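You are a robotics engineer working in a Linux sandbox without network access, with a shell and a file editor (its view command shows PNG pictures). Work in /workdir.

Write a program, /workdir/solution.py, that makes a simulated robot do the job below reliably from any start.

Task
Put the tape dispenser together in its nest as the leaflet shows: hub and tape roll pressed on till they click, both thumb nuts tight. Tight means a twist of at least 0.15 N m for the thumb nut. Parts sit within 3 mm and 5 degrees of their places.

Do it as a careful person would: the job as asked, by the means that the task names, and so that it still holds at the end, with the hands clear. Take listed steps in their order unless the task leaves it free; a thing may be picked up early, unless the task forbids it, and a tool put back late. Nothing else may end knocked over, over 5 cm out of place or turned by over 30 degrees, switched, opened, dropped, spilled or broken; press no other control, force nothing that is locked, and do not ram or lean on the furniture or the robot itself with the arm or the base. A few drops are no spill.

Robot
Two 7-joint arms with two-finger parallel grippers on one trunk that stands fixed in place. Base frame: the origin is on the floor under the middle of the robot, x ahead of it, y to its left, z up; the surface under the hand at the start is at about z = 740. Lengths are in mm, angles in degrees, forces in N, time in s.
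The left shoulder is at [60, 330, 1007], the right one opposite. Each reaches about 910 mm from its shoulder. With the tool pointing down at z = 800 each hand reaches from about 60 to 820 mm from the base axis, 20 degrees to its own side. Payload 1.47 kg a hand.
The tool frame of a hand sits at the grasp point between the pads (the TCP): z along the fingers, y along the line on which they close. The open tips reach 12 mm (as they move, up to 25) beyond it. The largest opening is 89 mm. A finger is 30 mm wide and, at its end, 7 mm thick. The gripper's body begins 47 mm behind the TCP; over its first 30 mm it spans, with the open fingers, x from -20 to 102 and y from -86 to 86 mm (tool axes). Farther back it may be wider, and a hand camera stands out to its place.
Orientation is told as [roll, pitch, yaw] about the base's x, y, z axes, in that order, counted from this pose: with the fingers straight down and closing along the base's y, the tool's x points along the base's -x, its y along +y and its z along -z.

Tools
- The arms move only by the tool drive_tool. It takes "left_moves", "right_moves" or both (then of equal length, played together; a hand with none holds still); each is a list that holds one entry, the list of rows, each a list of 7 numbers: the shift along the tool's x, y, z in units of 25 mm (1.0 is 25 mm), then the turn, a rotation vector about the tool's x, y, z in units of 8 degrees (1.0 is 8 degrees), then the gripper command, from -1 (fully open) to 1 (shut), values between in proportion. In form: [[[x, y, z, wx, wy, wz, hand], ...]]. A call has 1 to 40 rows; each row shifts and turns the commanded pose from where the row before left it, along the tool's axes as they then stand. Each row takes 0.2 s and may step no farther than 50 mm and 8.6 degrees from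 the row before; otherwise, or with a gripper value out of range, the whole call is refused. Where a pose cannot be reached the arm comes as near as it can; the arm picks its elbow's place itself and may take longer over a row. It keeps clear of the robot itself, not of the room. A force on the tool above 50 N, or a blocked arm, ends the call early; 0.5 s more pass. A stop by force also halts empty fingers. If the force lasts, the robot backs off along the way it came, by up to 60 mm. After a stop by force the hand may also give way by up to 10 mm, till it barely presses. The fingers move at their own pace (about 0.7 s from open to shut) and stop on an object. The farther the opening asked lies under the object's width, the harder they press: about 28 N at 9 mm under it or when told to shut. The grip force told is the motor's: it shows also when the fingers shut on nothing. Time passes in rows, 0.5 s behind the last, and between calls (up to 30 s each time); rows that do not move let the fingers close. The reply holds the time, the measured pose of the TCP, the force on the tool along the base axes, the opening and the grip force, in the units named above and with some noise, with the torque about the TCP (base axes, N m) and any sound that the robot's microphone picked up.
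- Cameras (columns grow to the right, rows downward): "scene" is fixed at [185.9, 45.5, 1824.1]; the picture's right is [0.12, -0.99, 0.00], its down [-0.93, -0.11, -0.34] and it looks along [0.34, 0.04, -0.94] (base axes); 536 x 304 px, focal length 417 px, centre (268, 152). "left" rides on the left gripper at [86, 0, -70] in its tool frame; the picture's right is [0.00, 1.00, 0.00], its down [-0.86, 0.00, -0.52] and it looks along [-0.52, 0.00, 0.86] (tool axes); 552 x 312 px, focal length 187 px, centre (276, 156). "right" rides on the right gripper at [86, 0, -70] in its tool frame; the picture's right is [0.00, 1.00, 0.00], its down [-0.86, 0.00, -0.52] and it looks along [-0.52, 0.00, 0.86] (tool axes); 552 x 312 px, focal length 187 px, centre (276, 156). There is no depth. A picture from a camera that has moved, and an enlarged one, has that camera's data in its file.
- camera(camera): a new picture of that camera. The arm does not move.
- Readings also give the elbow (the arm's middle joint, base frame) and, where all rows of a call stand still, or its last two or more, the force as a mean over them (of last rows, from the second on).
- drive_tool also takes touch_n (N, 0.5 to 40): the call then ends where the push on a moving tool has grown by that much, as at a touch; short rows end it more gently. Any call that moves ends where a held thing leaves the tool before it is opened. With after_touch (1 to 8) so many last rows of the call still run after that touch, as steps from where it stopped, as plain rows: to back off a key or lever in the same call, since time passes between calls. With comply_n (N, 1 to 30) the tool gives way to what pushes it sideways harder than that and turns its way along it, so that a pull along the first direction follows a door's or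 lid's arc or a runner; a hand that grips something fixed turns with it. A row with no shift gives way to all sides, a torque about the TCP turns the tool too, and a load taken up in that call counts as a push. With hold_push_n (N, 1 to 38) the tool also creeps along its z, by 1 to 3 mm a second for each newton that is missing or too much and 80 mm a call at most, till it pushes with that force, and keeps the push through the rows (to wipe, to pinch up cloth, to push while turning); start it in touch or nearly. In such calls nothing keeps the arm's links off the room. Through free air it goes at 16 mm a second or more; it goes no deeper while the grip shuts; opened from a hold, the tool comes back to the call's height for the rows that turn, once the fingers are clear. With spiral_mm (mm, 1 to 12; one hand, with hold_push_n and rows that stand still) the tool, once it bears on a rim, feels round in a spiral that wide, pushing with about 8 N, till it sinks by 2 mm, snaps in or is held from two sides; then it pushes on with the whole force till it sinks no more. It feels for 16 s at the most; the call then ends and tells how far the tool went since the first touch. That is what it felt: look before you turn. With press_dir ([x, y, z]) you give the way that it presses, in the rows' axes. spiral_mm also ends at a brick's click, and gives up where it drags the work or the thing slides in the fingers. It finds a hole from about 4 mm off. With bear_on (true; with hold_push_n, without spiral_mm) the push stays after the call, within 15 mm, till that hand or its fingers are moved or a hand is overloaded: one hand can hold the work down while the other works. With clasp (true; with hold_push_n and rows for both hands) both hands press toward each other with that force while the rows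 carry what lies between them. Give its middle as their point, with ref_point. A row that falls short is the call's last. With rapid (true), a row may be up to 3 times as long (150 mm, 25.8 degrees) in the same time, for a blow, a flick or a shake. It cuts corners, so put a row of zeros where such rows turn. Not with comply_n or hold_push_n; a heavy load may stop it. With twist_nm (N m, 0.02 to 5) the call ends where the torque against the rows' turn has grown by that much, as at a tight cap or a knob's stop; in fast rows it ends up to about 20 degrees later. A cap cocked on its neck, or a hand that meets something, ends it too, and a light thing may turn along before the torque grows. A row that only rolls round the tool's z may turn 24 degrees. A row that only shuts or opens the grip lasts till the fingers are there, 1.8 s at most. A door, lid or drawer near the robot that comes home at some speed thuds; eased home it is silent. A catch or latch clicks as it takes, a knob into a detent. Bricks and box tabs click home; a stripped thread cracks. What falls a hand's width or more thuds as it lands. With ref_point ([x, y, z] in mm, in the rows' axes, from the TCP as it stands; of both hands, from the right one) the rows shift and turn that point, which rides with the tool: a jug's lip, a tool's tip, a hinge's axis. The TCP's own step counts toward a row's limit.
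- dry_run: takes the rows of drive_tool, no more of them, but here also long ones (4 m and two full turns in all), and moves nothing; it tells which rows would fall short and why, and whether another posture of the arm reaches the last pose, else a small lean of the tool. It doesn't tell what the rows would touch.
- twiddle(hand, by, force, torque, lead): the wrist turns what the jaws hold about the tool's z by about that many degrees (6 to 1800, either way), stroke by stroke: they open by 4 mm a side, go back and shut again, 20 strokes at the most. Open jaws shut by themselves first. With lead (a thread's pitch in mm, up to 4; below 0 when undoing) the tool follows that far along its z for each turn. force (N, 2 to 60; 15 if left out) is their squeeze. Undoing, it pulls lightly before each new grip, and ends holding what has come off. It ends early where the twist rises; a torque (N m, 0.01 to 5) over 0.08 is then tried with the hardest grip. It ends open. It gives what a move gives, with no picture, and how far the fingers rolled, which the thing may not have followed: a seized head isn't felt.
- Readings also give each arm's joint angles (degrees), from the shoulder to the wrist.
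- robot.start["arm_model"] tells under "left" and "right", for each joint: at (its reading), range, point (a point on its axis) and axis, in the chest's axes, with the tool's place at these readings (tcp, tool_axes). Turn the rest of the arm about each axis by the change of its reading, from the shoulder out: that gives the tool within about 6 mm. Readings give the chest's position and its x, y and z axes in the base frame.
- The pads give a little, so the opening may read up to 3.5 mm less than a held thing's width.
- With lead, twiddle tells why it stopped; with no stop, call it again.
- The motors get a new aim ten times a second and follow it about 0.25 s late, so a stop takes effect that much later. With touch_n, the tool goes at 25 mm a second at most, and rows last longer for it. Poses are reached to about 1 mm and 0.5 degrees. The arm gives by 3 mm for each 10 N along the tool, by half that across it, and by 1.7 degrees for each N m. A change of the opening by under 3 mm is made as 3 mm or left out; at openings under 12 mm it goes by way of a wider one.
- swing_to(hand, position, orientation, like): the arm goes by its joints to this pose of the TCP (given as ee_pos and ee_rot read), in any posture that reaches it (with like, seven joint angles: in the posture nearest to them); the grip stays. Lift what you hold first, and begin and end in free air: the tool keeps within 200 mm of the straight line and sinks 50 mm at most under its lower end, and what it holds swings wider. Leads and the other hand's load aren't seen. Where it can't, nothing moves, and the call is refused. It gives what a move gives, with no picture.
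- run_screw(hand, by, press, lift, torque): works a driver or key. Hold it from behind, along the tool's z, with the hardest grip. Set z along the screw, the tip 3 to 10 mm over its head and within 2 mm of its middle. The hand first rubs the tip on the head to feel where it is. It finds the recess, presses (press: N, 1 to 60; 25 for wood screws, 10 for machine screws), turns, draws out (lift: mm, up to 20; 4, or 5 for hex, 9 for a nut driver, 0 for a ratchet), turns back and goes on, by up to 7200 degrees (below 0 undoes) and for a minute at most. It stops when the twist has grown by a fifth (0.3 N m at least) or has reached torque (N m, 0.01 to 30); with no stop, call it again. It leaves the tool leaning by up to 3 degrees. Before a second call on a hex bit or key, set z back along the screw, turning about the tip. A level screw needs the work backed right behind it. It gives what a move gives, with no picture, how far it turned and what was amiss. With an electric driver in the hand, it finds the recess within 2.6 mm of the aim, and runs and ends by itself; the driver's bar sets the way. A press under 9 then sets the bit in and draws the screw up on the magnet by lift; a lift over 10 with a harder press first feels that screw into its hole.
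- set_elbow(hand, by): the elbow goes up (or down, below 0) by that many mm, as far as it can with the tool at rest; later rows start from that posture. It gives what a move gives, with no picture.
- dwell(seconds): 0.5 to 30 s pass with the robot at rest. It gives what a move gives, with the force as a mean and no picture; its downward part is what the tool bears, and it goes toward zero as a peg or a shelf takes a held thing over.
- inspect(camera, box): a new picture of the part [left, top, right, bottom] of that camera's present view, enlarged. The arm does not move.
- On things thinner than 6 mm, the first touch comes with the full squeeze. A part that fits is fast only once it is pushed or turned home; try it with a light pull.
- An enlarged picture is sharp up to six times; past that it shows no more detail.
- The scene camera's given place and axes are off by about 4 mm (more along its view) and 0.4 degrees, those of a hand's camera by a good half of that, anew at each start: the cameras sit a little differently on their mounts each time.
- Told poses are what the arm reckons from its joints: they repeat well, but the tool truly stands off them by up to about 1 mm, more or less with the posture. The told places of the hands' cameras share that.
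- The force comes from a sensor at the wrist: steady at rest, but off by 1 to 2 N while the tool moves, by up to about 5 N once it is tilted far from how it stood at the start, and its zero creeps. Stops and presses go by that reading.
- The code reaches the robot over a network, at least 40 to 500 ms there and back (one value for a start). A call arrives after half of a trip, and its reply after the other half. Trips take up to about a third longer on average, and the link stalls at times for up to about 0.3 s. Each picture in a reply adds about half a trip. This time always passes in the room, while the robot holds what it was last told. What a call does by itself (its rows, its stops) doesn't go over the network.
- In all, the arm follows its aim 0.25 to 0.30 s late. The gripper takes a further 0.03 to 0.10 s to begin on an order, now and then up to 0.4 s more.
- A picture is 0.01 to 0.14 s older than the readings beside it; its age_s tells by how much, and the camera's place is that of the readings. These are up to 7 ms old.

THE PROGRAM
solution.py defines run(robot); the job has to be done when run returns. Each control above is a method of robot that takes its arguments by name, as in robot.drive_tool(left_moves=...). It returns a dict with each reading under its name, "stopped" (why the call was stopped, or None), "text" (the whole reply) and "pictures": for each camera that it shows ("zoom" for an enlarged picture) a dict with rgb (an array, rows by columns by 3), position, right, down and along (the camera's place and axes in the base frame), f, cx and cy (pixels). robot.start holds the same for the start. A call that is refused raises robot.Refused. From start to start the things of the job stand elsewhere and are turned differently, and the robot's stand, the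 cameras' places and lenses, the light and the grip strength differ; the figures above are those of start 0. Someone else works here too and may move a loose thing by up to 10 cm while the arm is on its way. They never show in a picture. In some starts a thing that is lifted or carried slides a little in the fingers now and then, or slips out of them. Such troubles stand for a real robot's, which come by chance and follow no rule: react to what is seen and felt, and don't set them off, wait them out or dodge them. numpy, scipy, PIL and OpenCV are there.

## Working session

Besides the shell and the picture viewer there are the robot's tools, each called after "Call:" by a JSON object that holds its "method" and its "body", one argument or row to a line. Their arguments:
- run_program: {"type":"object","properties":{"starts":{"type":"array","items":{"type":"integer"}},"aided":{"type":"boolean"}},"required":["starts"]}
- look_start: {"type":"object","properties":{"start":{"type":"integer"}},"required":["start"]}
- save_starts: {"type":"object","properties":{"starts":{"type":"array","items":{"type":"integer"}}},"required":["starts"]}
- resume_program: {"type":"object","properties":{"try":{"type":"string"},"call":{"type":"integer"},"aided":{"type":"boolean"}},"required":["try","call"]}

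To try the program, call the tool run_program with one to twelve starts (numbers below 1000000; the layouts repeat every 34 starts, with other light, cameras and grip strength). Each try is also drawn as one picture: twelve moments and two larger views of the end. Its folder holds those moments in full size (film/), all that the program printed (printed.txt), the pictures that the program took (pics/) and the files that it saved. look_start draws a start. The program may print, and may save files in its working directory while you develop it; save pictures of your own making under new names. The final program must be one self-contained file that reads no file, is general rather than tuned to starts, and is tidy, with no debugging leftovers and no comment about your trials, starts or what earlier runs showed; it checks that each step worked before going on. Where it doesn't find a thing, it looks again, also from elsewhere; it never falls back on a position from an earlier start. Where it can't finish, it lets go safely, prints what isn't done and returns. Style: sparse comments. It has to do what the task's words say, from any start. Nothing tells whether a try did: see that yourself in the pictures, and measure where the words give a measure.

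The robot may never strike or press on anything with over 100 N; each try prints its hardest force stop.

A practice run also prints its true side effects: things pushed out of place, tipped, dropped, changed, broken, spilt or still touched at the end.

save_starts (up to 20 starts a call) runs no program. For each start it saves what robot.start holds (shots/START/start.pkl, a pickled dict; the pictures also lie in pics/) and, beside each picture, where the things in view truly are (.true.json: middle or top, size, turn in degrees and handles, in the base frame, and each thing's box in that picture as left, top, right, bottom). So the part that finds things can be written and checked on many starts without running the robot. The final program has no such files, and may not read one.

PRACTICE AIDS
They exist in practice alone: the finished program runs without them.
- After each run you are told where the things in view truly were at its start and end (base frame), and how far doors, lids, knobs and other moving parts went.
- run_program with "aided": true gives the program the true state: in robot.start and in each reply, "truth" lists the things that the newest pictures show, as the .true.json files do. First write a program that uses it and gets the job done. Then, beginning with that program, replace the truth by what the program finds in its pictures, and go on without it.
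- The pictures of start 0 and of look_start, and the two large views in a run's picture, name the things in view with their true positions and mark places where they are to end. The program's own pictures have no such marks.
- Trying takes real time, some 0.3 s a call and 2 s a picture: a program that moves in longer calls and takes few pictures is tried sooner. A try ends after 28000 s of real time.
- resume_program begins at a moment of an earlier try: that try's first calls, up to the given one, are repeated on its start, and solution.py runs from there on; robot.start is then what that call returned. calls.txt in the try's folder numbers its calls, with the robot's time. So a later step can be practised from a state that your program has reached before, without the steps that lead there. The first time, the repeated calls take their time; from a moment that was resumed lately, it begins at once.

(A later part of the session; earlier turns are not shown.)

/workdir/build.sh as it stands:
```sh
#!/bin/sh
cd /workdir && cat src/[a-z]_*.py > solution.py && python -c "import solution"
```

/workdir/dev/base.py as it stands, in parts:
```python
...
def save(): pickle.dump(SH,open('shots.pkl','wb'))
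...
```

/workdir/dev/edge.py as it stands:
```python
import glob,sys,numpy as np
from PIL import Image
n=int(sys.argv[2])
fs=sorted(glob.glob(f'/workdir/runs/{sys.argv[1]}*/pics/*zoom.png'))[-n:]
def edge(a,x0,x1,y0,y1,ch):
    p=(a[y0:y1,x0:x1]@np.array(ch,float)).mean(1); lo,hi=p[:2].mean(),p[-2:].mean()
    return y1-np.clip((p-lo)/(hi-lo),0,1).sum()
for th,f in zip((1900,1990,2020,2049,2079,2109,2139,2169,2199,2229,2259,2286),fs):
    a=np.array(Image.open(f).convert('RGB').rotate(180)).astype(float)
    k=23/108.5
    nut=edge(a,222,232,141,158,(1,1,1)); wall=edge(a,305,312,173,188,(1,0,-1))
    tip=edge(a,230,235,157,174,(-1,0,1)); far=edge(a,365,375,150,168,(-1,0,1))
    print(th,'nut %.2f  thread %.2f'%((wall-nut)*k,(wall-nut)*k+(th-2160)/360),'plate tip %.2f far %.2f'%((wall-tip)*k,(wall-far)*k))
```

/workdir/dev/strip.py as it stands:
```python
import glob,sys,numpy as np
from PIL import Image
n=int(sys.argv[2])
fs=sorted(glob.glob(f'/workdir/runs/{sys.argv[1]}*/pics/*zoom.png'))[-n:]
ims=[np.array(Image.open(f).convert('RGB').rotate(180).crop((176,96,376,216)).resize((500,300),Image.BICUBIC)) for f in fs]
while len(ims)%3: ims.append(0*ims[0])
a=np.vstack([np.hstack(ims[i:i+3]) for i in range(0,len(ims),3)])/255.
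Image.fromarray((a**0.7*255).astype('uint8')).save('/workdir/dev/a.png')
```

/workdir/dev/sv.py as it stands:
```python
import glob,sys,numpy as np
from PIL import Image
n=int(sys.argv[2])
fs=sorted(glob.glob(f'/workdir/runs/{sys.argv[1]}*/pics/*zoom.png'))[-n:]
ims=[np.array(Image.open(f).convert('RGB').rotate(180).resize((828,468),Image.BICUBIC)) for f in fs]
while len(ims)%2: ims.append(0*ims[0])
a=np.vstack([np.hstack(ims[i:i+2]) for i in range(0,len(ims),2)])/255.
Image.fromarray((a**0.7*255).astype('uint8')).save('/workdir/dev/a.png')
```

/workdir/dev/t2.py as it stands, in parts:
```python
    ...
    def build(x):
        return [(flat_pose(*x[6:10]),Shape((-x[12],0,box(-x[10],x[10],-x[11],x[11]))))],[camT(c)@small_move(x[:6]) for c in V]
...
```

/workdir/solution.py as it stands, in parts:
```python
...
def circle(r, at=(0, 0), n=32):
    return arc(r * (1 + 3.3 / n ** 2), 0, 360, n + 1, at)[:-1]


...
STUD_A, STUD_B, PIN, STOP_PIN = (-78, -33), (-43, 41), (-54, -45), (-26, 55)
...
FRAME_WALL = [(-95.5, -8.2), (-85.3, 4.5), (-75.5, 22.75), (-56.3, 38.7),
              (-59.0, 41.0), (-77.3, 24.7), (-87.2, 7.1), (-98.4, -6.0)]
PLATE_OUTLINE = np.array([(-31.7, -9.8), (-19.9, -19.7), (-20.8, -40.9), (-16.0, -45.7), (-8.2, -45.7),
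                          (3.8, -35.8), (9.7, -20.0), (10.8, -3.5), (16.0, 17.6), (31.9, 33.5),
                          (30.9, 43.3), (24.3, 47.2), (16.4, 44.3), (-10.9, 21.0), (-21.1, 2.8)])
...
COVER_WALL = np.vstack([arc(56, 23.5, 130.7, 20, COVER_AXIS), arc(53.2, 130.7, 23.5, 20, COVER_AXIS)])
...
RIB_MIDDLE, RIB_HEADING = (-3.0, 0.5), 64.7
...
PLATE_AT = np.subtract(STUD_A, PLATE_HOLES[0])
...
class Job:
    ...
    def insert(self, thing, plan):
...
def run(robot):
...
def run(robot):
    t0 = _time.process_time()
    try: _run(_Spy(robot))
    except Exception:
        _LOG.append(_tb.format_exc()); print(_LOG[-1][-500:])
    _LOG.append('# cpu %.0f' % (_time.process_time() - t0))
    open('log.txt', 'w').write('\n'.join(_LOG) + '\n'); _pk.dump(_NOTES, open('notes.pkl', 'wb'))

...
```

View /workdir/dev/b.png

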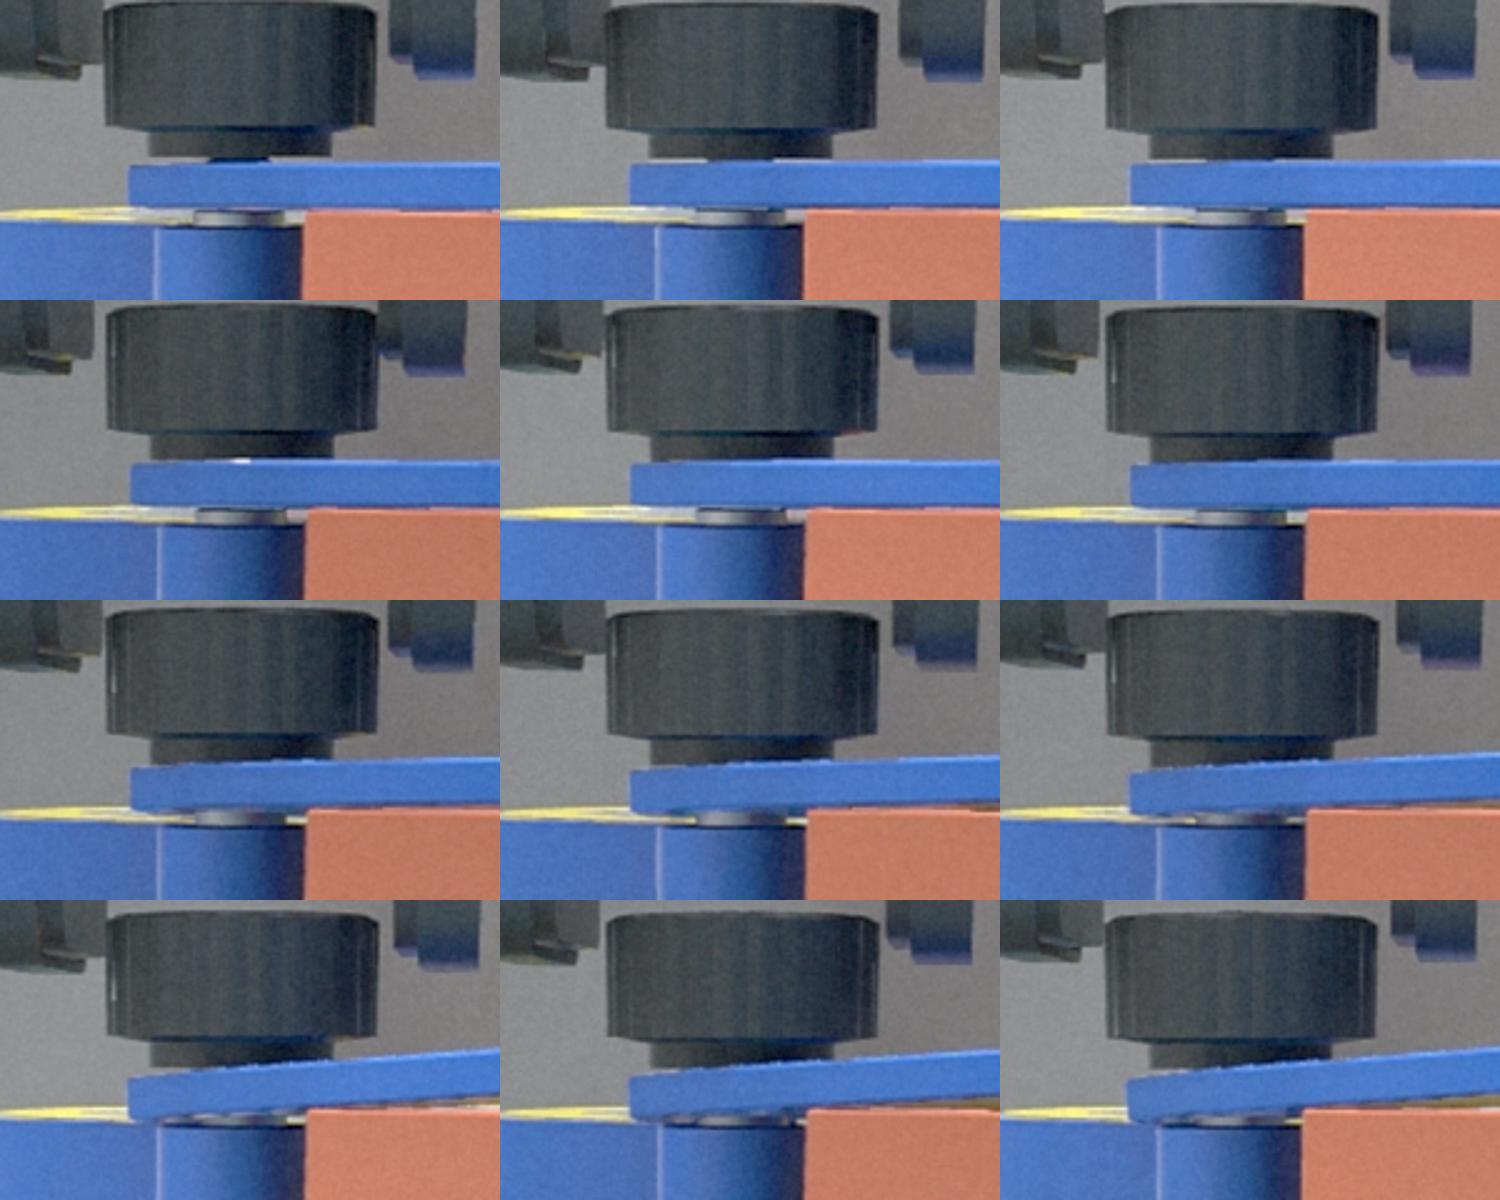

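View /workdir/dev/a.png

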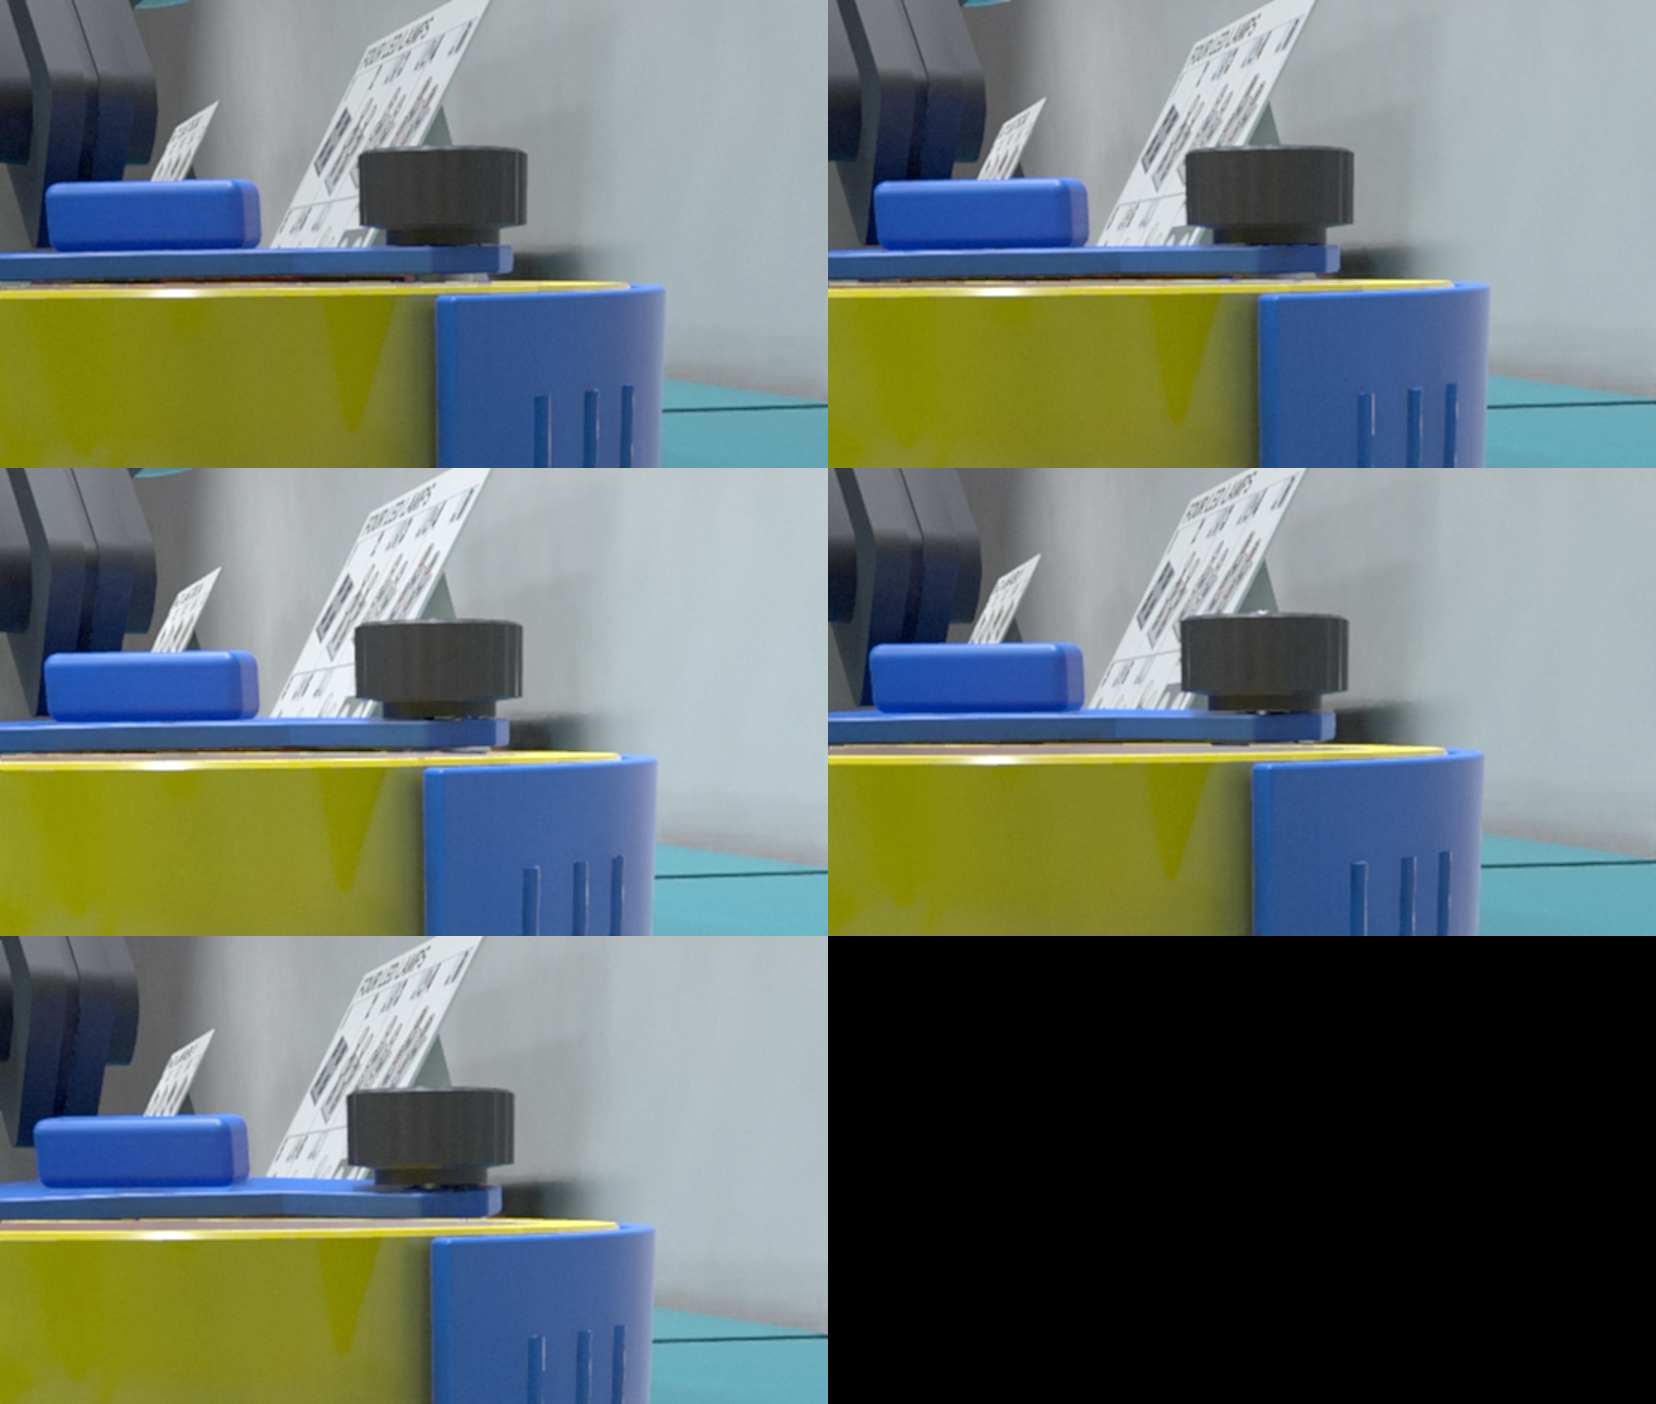

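```bash
cd /workdir/dev; python edge.py 086 12; tail -5 ../runs/072_start180/solution.py; cat ../runs/072_start180/calls.txt | tail -3; cat ../runs/092_start180/printed.txt | tail -5; cat ../runs/089_start180/printed.txt | tail -12; ls ../runs/051_start180/pics | tail; cat ../start0/pics/000_scene.json | head -c 1500
```

```text
1900 nut 6.73  thread 6.01 plate tip 3.55 far 4.02
1990 nut 6.46  thread 5.99 plate tip 3.56 far 4.06
2020 nut 6.44  thread 6.05 plate tip 3.54 far 4.04
2049 nut 6.27  thread 5.96 plate tip 3.51 far 3.97
2079 nut 6.25  thread 6.02 plate tip 3.54 far 3.98
2109 nut 6.21  thread 6.07 plate tip 3.46 far 4.06
2139 nut 6.01  thread 5.95 plate tip 3.24 far 4.25
2169 nut 5.95  thread 5.97 plate tip 3.03 far 4.45
2199 nut 5.86  thread 5.97 plate tip 2.80 far 4.62
2229 nut 5.80  thread 5.99 plate tip 2.47 far 4.93
2259 nut 5.72  thread 5.99 plate tip 2.57 far 4.85
2286 nut 5.50  thread 5.85 plate tip 2.27 far 4.98
            n, pl = seen(arm); print(n['yaw'], n['centre'][2], pl, end=' | ')
        job.let_go(arm); print()
    A, B = job.parts[-2:]
    spin(job.arms[1], B, 4, -120, 0, -60)
    st['nut'] = A; job.persist(job.install, A)
683 950.6 s drive_tool
684 950.8 s inspect
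685 952.1 s inspect
2065(1,17):-3 2080(1,17):-1
2095(1,17):-1 2110(1,17):-2
2125(1,17):0 2140(2,17):2
2155(2,17):1 2168(2,17):5
2183(2,17):4 2197(3,17):4
(2, 0, 0) [-3.6  0.1  1.5] d0/9 s0/36; 
2089(1,16):-1
2102(2,16):-2 2114(2,16):-2 2125(3,16):-3 2137(3,16):0 2149(3,16):-2 2161(3,16):-1
2173(4,16):0 2185(4,16):1 2197(3,16):-1 2209(3,16):4 2221(4,16):3
2112(4,16):3
1989(3,16):4
(-2, 0, 0) [ 0.7 -0.3 -0.9] d0/8 s1/36; 
2090(1,16):0
2103(2,16):-2 2115(2,16):0 2126(2,16):-1 2138(3,16):-1 2150(3,16):-1 2162(3,16):1
2174(4,16):1 2186(4,16):1 2198(3,16):0 2210(3,16):0 2222(4,17):2
2113(4,16):2
1989(4,16):3
315_left.json
315_left.png
316_right.json
316_right.png
320_zoom.json
320_zoom.png
326_zoom.json
326_zoom.png
327_zoom.json
327_zoom.png
{"position": [185.9, 45.5, 1824.1], "right": [0.1161, -0.9932, 0.0], "down": [-0.9323, -0.109, -0.3448], "along": [0.3425, 0.04, -0.9387], "f": 416.8, "cx": 268.0, "cy": 152.0, "age_s": 0.049}
```

View /workdir/start0/pics/000_scene.png

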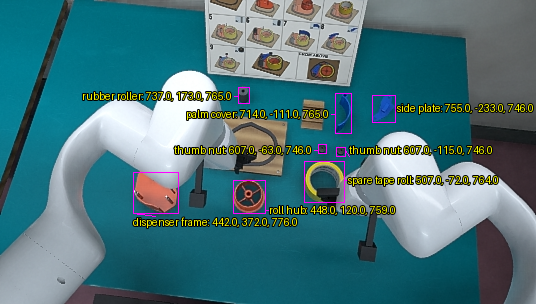

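```bash
cd /workdir/dev; python strip.py 101 6; cp a.png b.png; python strip.py 098 6; python -c "
from PIL import Image; import numpy as np
Image.fromarray(np.vstack([np.array(Image.open(f)) for f in ('b.png','a.png')])).save('a.png')"; tail -8 ../runs/091_start180/solution.py; tail -14 ../runs/088_start180/solution.py
```

```text
            a = min(140, to - st['s']); f0 = arm.force
            arm.jaws(0); arm.play([arm.aim @ flat_pose(0, 0, b / 360, b) for b in steps(0, a, 23)]); truth()
            T = st['first'] = pose(0.1 * np.clip(arm.force - f0, -3, 3) * (1, 1, 0)) @ T
            arm.jaws(27); arm.play([raised(T, max(6 - st['s'] / 360, 0)) @ flat_pose(0, 0, 0, b) for b in steps(a, 0, 22)])
            arm.aim = raised(arm.aim, 0.5 * (arm.tool - arm.aim)[2, 3])
    loose(job.plate, 364, -199, 56); loose(A, 598, -257); loose(B, 748, -318)
    put(B); run_down(R, B, 65)
    turn_by(1, 120); turn_by(6, 10); turn_by(6, 10)
    g, tilt = GRIPS[PLATE][0], -56
    low = 15 * np.sin(np.radians(tilt))
    T = job.plate.pose @ raised(pointing_down(g.point, g.along + 180, tilt) @ pose((low, 0, -tip_reach(12))), abs(low) - low ** 2 / 15)
    job.travel(R, job.aloft(T)); R.asked_gap = 22; R.settle(raised(T, 16)); print(R.feel(-16 * UP)); f0 = R.force; R.jaws(0); print(R.gap)
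    P = apply(T, HP)
    rooms = {r: clearance(pointing_down(first[:3, 3], r), 27, P) for r in range(-150, 100, 5)}
    best = max(range(-120, 70, 5), key=lambda r: min(rooms[r + d] for d in (-15, 0, 15)))
    print(best, [round(rooms[best + d]) for d in (-15, 0, 15)])
    first = pointing_down(first[:3, 3], best + 15); side = pose((25, -12, 0))
    L.move(pointing_down((520, 400, 1060), -20), pointing_down((700, 280, 1000), -40), side @ raised(first, 120), side @ raised(first, 35))
    L.asked_gap = 29; L.settle(raised(first, 16)); print(L.feel(-16 * UP), L.tool[:3, 3])
    st.clear(); st.update(s=b, arm=L, first=first); print(truth())
    hold(R, -1.5, f0)
    for _ in range(5): turn_by(3, 10)
```

View /workdir/dev/a.png

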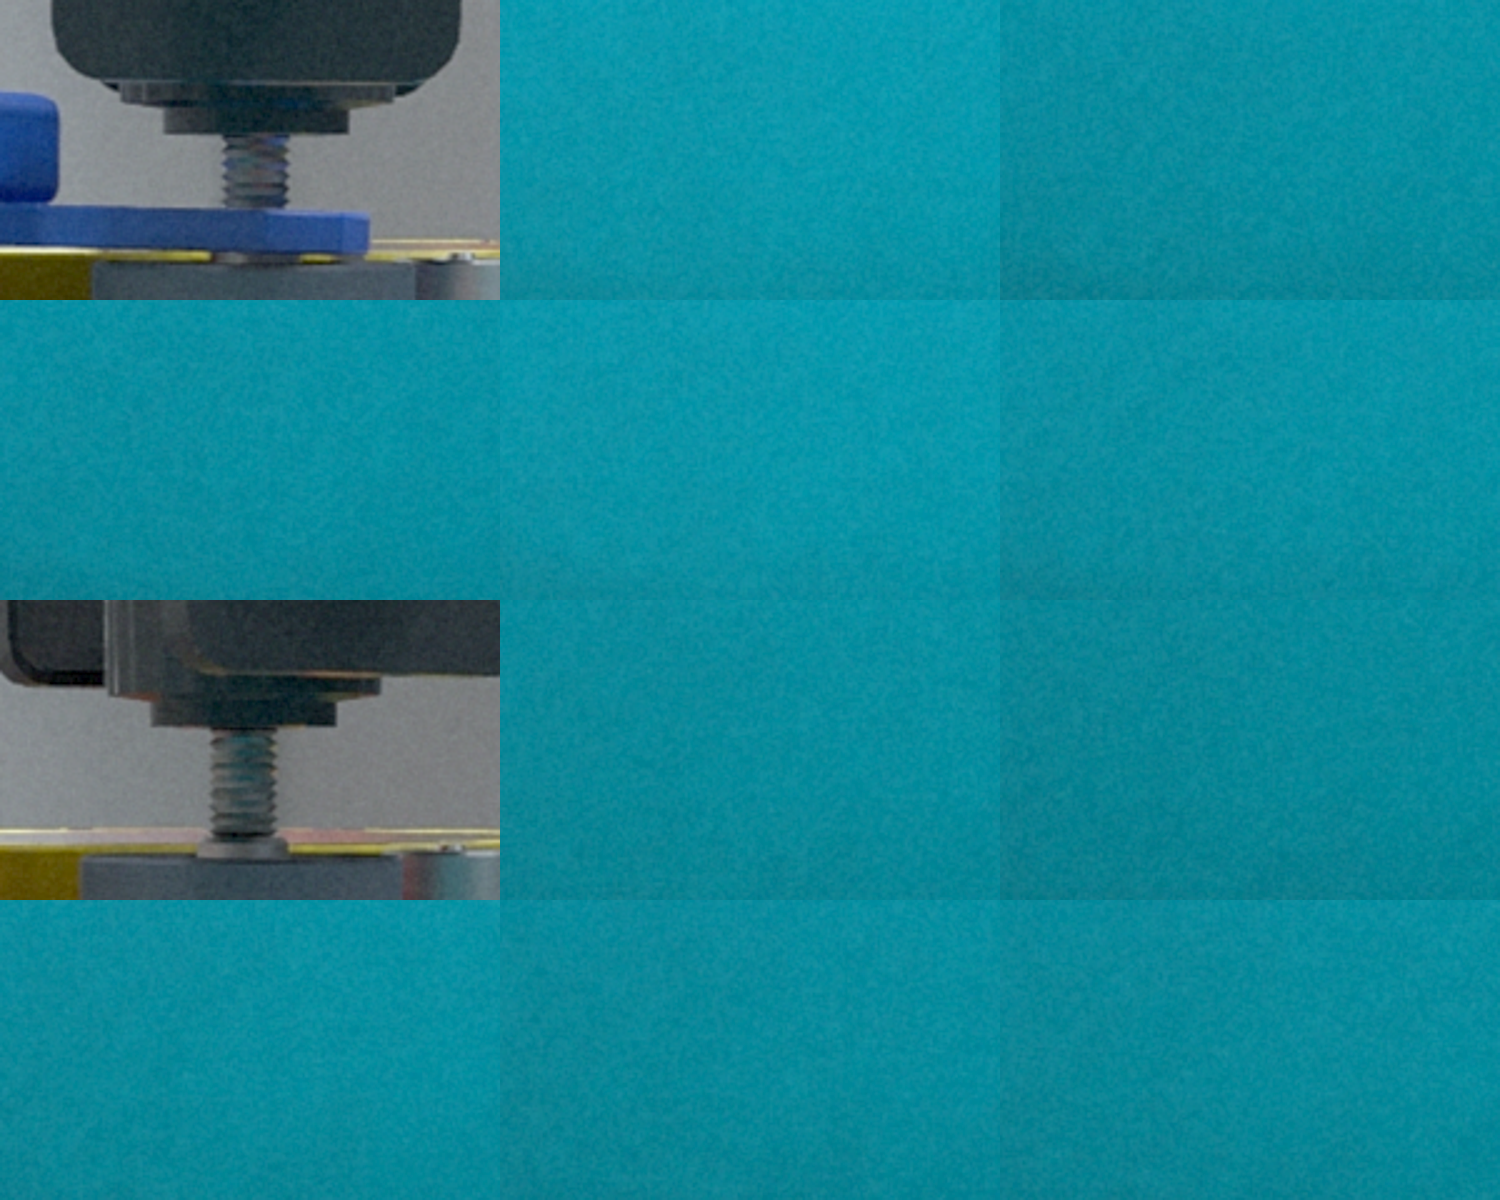

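```bash
cd /workdir/dev; tail -12 ../runs/052_start180/solution.py; tail -3 ../runs/052_start180/calls.txt; tail -12 ../runs/087_start180/solution.py; ls ../runs/087_start180/pics/*zoom.png ../runs/052_start180/pics/*zoom.png; python sv.py 052 2; cp a.png b.png; python sv.py 087 2;  python -c "
from PIL import Image; import numpy as np
Image.fromarray(np.vstack([np.array(Image.open(f)) for f in ('b.png','a.png')])).save('a.png')"
```

```text
    print([x for x in robot.camera(camera='right')['truth'] if x['name'] in ('side plate','dispenser frame','thumb nut')])
    ims = []
    for arm, target, h, d, spots in ((job.arms[1], (557, 93, 812), -25, 165, [(557, 93, 810)]),
                                     (job.arms[0], (600, 75, 812), 245, 190, [(557, 93, 810), (628, 60, 810)])):
        eye = np.array(target) - d * np.array([np.cos(np.radians(h)), np.sin(np.radians(h)), 0])
        T = pointing_down(eye, h + 180, -38) @ pose(-arm.eye[:3, 3])
        print(arm.reaches(T), lowest(T, OPEN))
        try:
            job.travel(arm, job.aloft(T)); arm.lower(T)
            for s in spots:
                ims.append(arm.look(np.array([s], float)).picture['rgb'])
        except Trouble as t: print(t)
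676 927.2 s drive_tool
677 927.3 s inspect
678 927.5 s inspect
        arm.move(job.aloft(T)); arm.lower(T)
    L, R = job.arms
    R.asked_gap = 27
    first = raised(R.tool, 3); R.move(first)
    st.update(s=2016, arm=R, first=first); truth()
    turn_by(1, 125); b = st['s']; a = 2172
    for k in range(2):
        at(R, A, -45, a); turn_by(2, -18); st['first'] = st['first'] @ flat_pose(0, 0, 0, -40); R.move(st['first'])
        for _ in range(3 + k): turn_by(3, 14)
        a = st['s']
        if k == 0:
            at(R, B, -20, b); turn_by(1, 35)
../runs/052_start180/pics/732_zoom.png
../runs/052_start180/pics/737_zoom.png
../runs/052_start180/pics/738_zoom.pngls: cannot access '../runs/087_start180/pics/*zoom.png': No such file or directory
Traceback (most recent call last):
  File "/workdir/dev/sv.py", line 7, in <module>
    a=np.vstack([np.hstack(ims[i:i+2]) for i in range(0,len(ims),2)])/255.
      ~~~~~~~~~^^^^^^^^^^^^^^^^^^^^^^^^^^^^^^^^^^^^^^^^^^^^^^^^^^^^^^
ValueError: need at least one array to concatenate
```

View /workdir/dev/a.png

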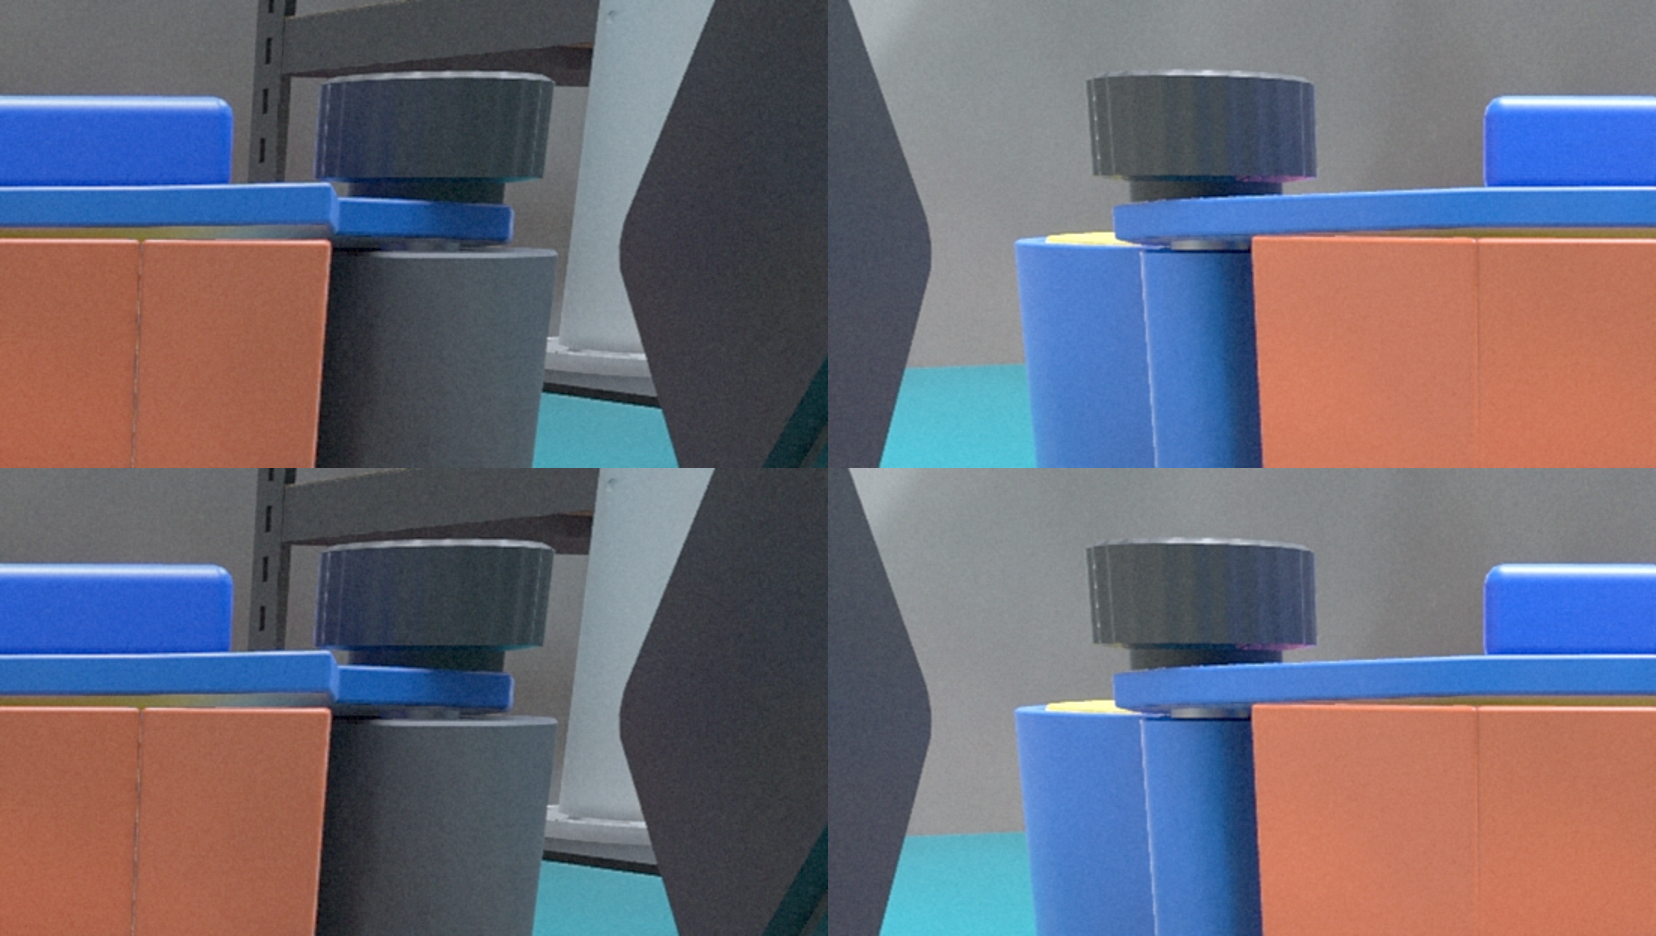

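```bash
cd /workdir/dev; tail -22 ../runs/088_start180/solution.py | head -9; cut -c1-170 ../runs/088_start180/log.txt | grep -v truth | sed -n 1,52p; sed -n 378,384p ../runs/088_start180/calls.txt; python - <<'E'
import sys; sys.path.insert(0,'/workdir')
import subprocess; subprocess.run('/workdir/build.sh')
from solution import *
from scipy.optimize import linprog
from matplotlib.path import Path
E
```

```text
        eye = np.array(target) - d * np.array([np.cos(np.radians(h)), np.sin(np.radians(h)), 0])
        T = pointing_down(eye, h + 180, -38) @ pose(-arm.eye[:3, 3])
        arm.move(job.aloft(T)); arm.lower(T)
    L, R = job.arms
    R.asked_gap = 27
    first = raised(R.tool, 3); R.move(first)
    st.update(s=2016, arm=R, first=first); truth()
    turn_by(1, 90); b = st['s']; job.let_go(R)
    g, tilt = GRIPS[PLATE][0], -56
1 camera camera=left -> t=None  | 
2 camera camera=right -> t=None  | 
3 drive_tool right_moves=2 -> t=808.1 [631.6,58.4,841.9] [0.2,-0.1,-73.9] [-0.3,0.0,-0.8] [0.0,-0.05,0.01] 26.8 [27.0,54.3,13.7,57.3,-12.0,69.4,-66.7] | 
4 camera camera=right -> t=None  | 
5 drive_tool right_moves=1 -> t=809.3 [631.4,58.3,841.8] [0.2,-0.1,-74.0] [-0.7,0.0,-0.6] [-0.04,-0.04,0.0] 22.9 [27.0,54.3,13.7,57.3,-12.0,69.5,-66.7] | 
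6 drive_tool right_moves=5 -> t=811.1 [631.6,58.2,841.5] [0.1,-0.1,-163.7] [-0.4,-0.1,-0.8] [-0.02,-0.06,0.02] 22.9 [36.1,54.0,-3.5,56.8,2.9,69.4,16.7] | 
7 dwell seconds=0.50 -> t=812.3 [631.6,58.2,841.5] [0.1,-0.1,-163.8] [-0.1,-0.1,-0.7] [-0.01,-0.04,-0.02] 22.9 [36.0,54.0,-3.5,56.8,2.9,69.4,16.8] | 
8 camera camera=right -> t=None  | 
9 drive_tool right_moves=1 -> t=813.5 [631.5,58.3,841.5] [0.1,-0.1,-163.8] [-0.1,0.0,-0.7] [-0.01,-0.03,0.0] 26.8 [36.1,54.0,-3.5,56.8,2.9,69.4,16.8] | 
10 drive_tool right_moves=6 -> t=815.3 [631.3,58.1,841.9] [0.1,0.1,-73.6] [0.0,-0.3,-0.5] [0.05,-0.01,0.0] 26.8 [27.5,54.1,12.6,57.5,-10.7,69.3,-67.6] | 
11 drive_tool right_moves=6 -> t=817.1 [631.4,57.4,865.0] [0.1,0.1,-73.9] [-0.3,0.1,-0.7] [-0.03,-0.04,0.0] 26.8 [27.6,53.1,12.6,55.3,-10.5,72.4,-67.6] | 
12 drive_tool right_moves=1 -> t=818.4 [631.4,57.4,864.9] [0.0,0.1,-73.9] [-0.2,0.0,-0.7] [-0.01,-0.04,0.0] 88.4 [27.6,53.1,12.6,55.3,-10.5,72.4,-67.6] | 
13 drive_tool right_moves=18 -> t=822.6 [582.3,89.4,889.7] [0.0,-55.7,-25.5] [-0.7,0.1,-0.5] [-0.04,-0.12,0.05] 88.4 [53.5,39.2,-0.4,87.6,-66.1,62.1,-62.7] | 
14 drive_tool right_moves=3 touch_n=10 -> t=824.5 [582.1,89.3,865.0] [0.0,-55.6,-25.5] [-0.7,0.0,-0.3] [-0.02,-0.11,0.05] 22.4 [53.6,41.6,-0.7,87.5,-67.0,60.9,-60.4] | 
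15 drive_tool right_moves=2 -> t=825.5 [582.0,89.7,862.8] [0.0,-55.6,-25.5] [-0.8,0.1,-0.5] [-0.05,-0.15,0.04] 22.4 [53.6,41.8,-0.7,87.5,-67.1,60.8,-60.2] | 
16 drive_tool right_moves=2 -> t=826.6 [582.2,89.6,859.6] [0.0,-55.6,-25.5] [-0.8,0.0,-0.5] [-0.02,-0.15,0.06] 22.4 [53.7,42.2,-0.8,87.5,-67.3,60.7,-59.9] | 
17 drive_tool right_moves=2 -> t=827.6 [582.2,89.6,856.7] [0.0,-55.6,-25.5] [-0.7,-0.1,-0.4] [-0.02,-0.11,0.07] 22.4 [53.7,42.5,-0.8,87.4,-67.4,60.5,-59.6] | 
# settled [-0.20 0.09 -0.00] [-0.35 0.38 0.00]
18 drive_tool right_moves=6 touch_n=4.00 -> t=829.4 [582.2,89.6,840.8] [0.0,-55.6,-25.5] [-0.8,0.0,-0.4] [-0.02,-0.13,0.06] 22.4 [53.8,44.1,-1.0,87.2,-68.0,59.9,-58.2] | 
19 drive_tool right_moves=1 -> t=830.5 [582.1,89.6,840.8] [-0.2,-55.6,-25.4] [-0.9,0.2,-0.3] [-0.07,-0.1,0.05] 12.1 [53.7,44.1,-1.0,87.1,-68.0,59.9,-58.3] | 
20 drive_tool left_moves=24 -> t=835.9 [656.4,46.7,876.4] [0.0,0.1,160.0] [0.4,-0.3,0.2] [0.06,0.07,0.01] 88.9 [19.1,43.4,9.9,69.8,-7.4,67.3,9.1] | 
21 drive_tool left_moves=3 touch_n=10 -> t=837.9 [631.6,59.1,866.6] [-0.1,0.2,160.0] [0.3,-0.4,0.2] [0.07,0.05,0.0] 28.8 [17.9,37.4,10.2,81.6,-7.1,61.5,9.4] | 
22 drive_tool left_moves=2 -> t=839.0 [631.7,58.2,863.8] [-0.1,0.2,160.0] [0.2,-0.2,0.3] [0.04,0.03,0.01] 28.8 [18.0,37.7,10.1,81.6,-7.1,61.2,9.5] | 
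23 drive_tool left_moves=2 -> t=840.0 [631.1,58.1,860.6] [-0.1,0.1,160.0] [0.3,-0.3,0.1] [0.05,0.05,0.01] 28.8 [18.0,37.8,10.1,81.9,-7.2,60.8,9.5] | 
24 drive_tool left_moves=2 -> t=841.0 [632.3,60.0,857.5] [-0.1,0.1,160.0] [0.3,-0.4,0.1] [0.06,0.06,0.01] 28.8 [17.9,38.1,10.0,82.0,-7.2,60.4,9.4] | 
# settled [-0.70 -1.50 0.00] [-0.21 -0.98 0.00]
25 drive_tool left_moves=6 touch_n=4.00 -> t=842.9 [632.2,59.4,841.6] [-0.1,0.1,160.0] [0.2,-0.4,0.3] [0.05,0.04,0.01] 28.8 [18.0,39.1,9.9,82.9,-7.4,58.5,9.6] | 
26 camera camera=left -> t=None  | 
27 drive_tool right_moves=4 -> t=844.5 [582.0,89.6,840.8] [0.1,-55.6,-25.6] [-0.7,0.2,-0.4] [-0.03,-0.13,0.02] 12.1 [53.8,44.1,-1.0,87.2,-68.0,59.8,-58.2] | 
28 drive_tool right_moves=4 -> t=845.9 [582.0,89.6,840.8] [0.1,-55.6,-25.6] [-0.8,0.2,-0.3] [-0.03,-0.13,0.02] 12.1 [53.8,44.1,-1.0,87.2,-68.0,59.8,-58.1] | 
29 drive_tool right_moves=4 -> t=847.4 [582.1,89.5,841.0] [0.1,-55.6,-25.6] [-0.9,0.4,-2.8] [0.02,-0.12,0.01] 12.1 [53.7,44.0,-1.0,87.3,-68.0,59.8,-58.2] | 
30 drive_tool right_moves=3 -> t=848.6 [582.2,89.5,841.1] [0.2,-55.5,-25.7] [-0.9,0.1,-0.3] [0.04,-0.1,0.01] 12.1 [53.7,44.0,-1.0,87.2,-68.0,59.8,-58.2] | 
31 drive_tool right_moves=4 -> t=850.0 [582.2,89.5,841.1] [0.2,-55.5,-25.7] [-0.8,0.2,-0.3] [0.03,-0.1,0.0] 12.1 [53.7,44.0,-1.0,87.3,-68.0,59.7,-58.2] | 
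32 drive_tool right_moves=4 -> t=851.5 [582.2,89.5,841.1] [0.2,-55.5,-25.7] [-0.8,0.3,-0.2] [0.03,-0.1,0.0] 12.1 [53.7,44.0,-1.0,87.3,-68.0,59.7,-58.2] | 
33 drive_tool right_moves=4 -> t=853.7 [582.0,90.0,842.8] [0.3,-55.5,-25.8] [-1.0,-0.1,-3.9] [0.12,-0.15,0.05] 12.1 [53.7,43.8,-1.0,87.3,-67.9,59.8,-58.3] | 
34 drive_tool right_moves=4 -> t=855.2 [582.0,89.9,842.8] [0.3,-55.5,-25.8] [-1.1,-0.2,-3.8] [0.12,-0.13,0.07] 12.1 [53.7,43.8,-0.9,87.3,-67.9,59.8,-58.3] | 
35 camera camera=left -> t=None  | 
36 drive_tool left_moves=1 -> t=856.4 [631.8,58.4,841.8] [0.0,0.2,159.9] [-0.3,-2.3,0.2] [0.0,0.03,0.02] 22.4 [18.0,39.1,10.0,82.9,-7.3,58.4,9.5] | 
37 drive_tool left_moves=3 -> t=857.6 [631.8,58.2,841.3] [0.0,0.1,150.2] [-0.1,-1.7,0.3] [0.06,0.05,0.03] 22.4 [16.7,39.4,11.7,82.9,-8.7,58.5,0.6] | 
38 dwell seconds=0.50 -> t=858.7 [581.9,89.8,842.3] [0.2,-55.5,-25.7] [-1.3,0.7,-3.6] [0.08,-0.13,0.08] 12.1 [53.7,43.9,-1.0,87.3,-67.9,59.7,-58.3] | 
39 camera camera=left -> t=None  | 
40 drive_tool left_moves=3 -> t=860.0 [631.7,58.4,841.5] [0.1,0.2,139.9] [0.7,-2.7,0.2] [0.04,0.03,0.03] 22.4 [15.2,39.5,13.7,83.0,-9.9,58.5,-9.0] | 
41 dwell seconds=0.50 -> t=861.1 [581.7,90.0,842.3] [0.2,-55.5,-25.6] [-1.3,1.4,-3.7] [0.04,-0.11,0.07] 12.1 [53.7,43.9,-1.0,87.3,-68.0,59.8,-58.3] | 
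42 camera camera=left -> t=None  | 
43 drive_tool left_moves=3 -> t=862.5 [631.9,58.3,841.4] [0.2,0.2,130.3] [-0.1,-2.3,0.1] [0.09,0.05,0.03] 22.4 [13.9,39.9,15.5,82.7,-11.2,58.9,-18.0] | 
44 dwell seconds=0.50 -> t=863.8 [581.9,89.9,842.2] [0.2,-55.4,-25.6] [-0.8,1.1,-3.7] [0.06,-0.07,0.06] 12.1 [53.7,43.9,-0.9,87.3,-67.9,59.7,-58.3] | 
45 camera camera=left -> t=None  | 
46 drive_tool left_moves=1 -> t=865.3 [631.8,58.8,842.1] [0.2,0.2,130.3] [0.1,-0.5,0.0] [0.08,0.01,0.01] 26.4 [13.9,39.7,15.4,82.7,-11.2,59.0,-18.1] | 
47 drive_tool left_moves=3 -> t=866.6 [632.2,59.7,842.1] [0.2,0.1,160.4] [0.5,-0.3,0.2] [0.06,0.06,-0.01] 26.4 [18.0,39.1,9.7,82.9,-7.0,58.5,9.6] | 
48 drive_tool left_moves=1 -> t=867.6 [631.4,58.5,842.3] [0.2,0.1,160.3] [-0.4,-1.5,0.4] [0.06,0.06,0.02] 22.4 [18.0,39.1,9.8,82.9,-7.0,58.5,9.6] | 
49 drive_tool left_moves=3 -> t=868.8 [631.4,58.3,842.2] [0.2,0.0,150.1] [0.0,-1.1,0.4] [0.09,0.06,0.04] 22.4 [16.7,39.3,11.7,82.8,-8.4,58.7,0.3] | 
50 dwell seconds=0.50 -> t=869.9 [582.0,89.7,842.2] [0.3,-55.5,-25.8] [-0.9,0.7,-3.9] [0.07,-0.1,0.0] 12.1 [53.7,43.9,-1.0,87.3,-67.9,59.7,-58.2] | 
378 534.1 s drive_tool
379 535.5 s drive_tool
380 536.5 s drive_tool
381 538.0 s drive_tool
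382 539.4 s drive_tool
383 540.8 s drive_tool
384 541.8 s drive_toolTraceback (most recent call last):
  File "<stdin>", line 5, in <module>
ModuleNotFoundError: No module named 'matplotlib'
```

```bash
cd /workdir/dev; tail -8 ../runs/092_start180/solution.py; cat > lp.py <<'E'
import sys; sys.path.insert(0,'/workdir')
from solution import *
from scipy.optimize import linprog
P=PLATE_OUTLINE+PLATE_AT
def inside(poly,p): return cv2.pointPolygonTest(np.float32(poly),(float(p[0]),float(p[1])),False)>=0
pts=[p for p in np.array(list(product(np.arange(-100,-30,.5),np.arange(-45,55,.5)))) if inside(P,p)]
def top(p):
    d=lambda c:np.hypot(*(p-c))
    if d(STUD_A)<3.6 or d(STUD_B)<3.6: return None
    if inside(FRAME_WALL,p): return 0,'wall'
    if d(STUD_A)<14: return -1.1,'roller'
    if d(STUD_B)<7.35: return -1.1,'eye'
    if inside(COVER_WALL+(0,38),p): return -1.1,'cover'
    if d((0,0))<49.4: return -1.1,'tape'
    if d(PIN)<6.5: return -1.1,'sleeve'
S=[(p,*t) for p in pts if (t:=top(p))]
from collections import Counter; print(Counter(s[2] for s in S))
for Alim in (None,-0.18):
    A=[[-1,-p[0],-p[1],0] for p,z,_ in S]; b=[-z for p,z,_ in S]
    for p in circle(8,STUD_B): A.append([1,p[0],p[1],-1]); b.append(0)
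    if Alim is not None:
        for p in circle(8,STUD_A): A.append([1,p[0],p[1],0]); b.append(Alim)
    r=linprog([0,0,0,1],A,b,bounds=[(None,None)]*4); z,a,c,m=r.x
    g=np.array([a,c]); u=np.array([np.cos(np.radians(64.7)),np.sin(np.radians(64.7))]); v=np.array([-u[1],u[0]])
    print('theta',2106-m*360,'pitch',np.degrees(g@u),'roll',np.degrees(g@v),'rib z',z+g@(np.add(RIB_MIDDLE,PLATE_AT)),'A',z+g@STUD_A,[(p,n) for p,zz,n in S if abs(z+g@p-zz)<1e-4])
E
python lp.py
```

```text
        return f0
    R.asked_gap = 27
    first = pointing_down(R.tool[:3, 3] + 3 * UP, 65); R.move(first)
    st.update(s=1990, arm=R, first=first); truth()
    turn_by(1, -90); turn_by(1, -90); turn_by(1, -90); b = st['s']; job.let_go(R)
    f0 = two_hands(first, b)
    hold(R, -1.5, f0)
    for _ in range(16): turn_by(2, 15)
Counter({'roller': 1502, 'wall': 633, 'eye': 512, 'cover': 12})
theta 2213.670514502745 pitch -1.4339542371218406 roll 2.393592189774136 rib z 0.7476875259160924 A 1.3614373068453158 [(array([-57.,  39.]), 'wall'), (array([-34.5,  41. ]), 'cover')]
theta 2163.2447461364313 pitch 0.015270240925325218 roll 2.583768952879928 rib z -0.18141666706491444 A -0.5413882371464194 [(array([-64.5, -33.5]), 'roller'), (array([-57. ,  38.5]), 'wall')]
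```

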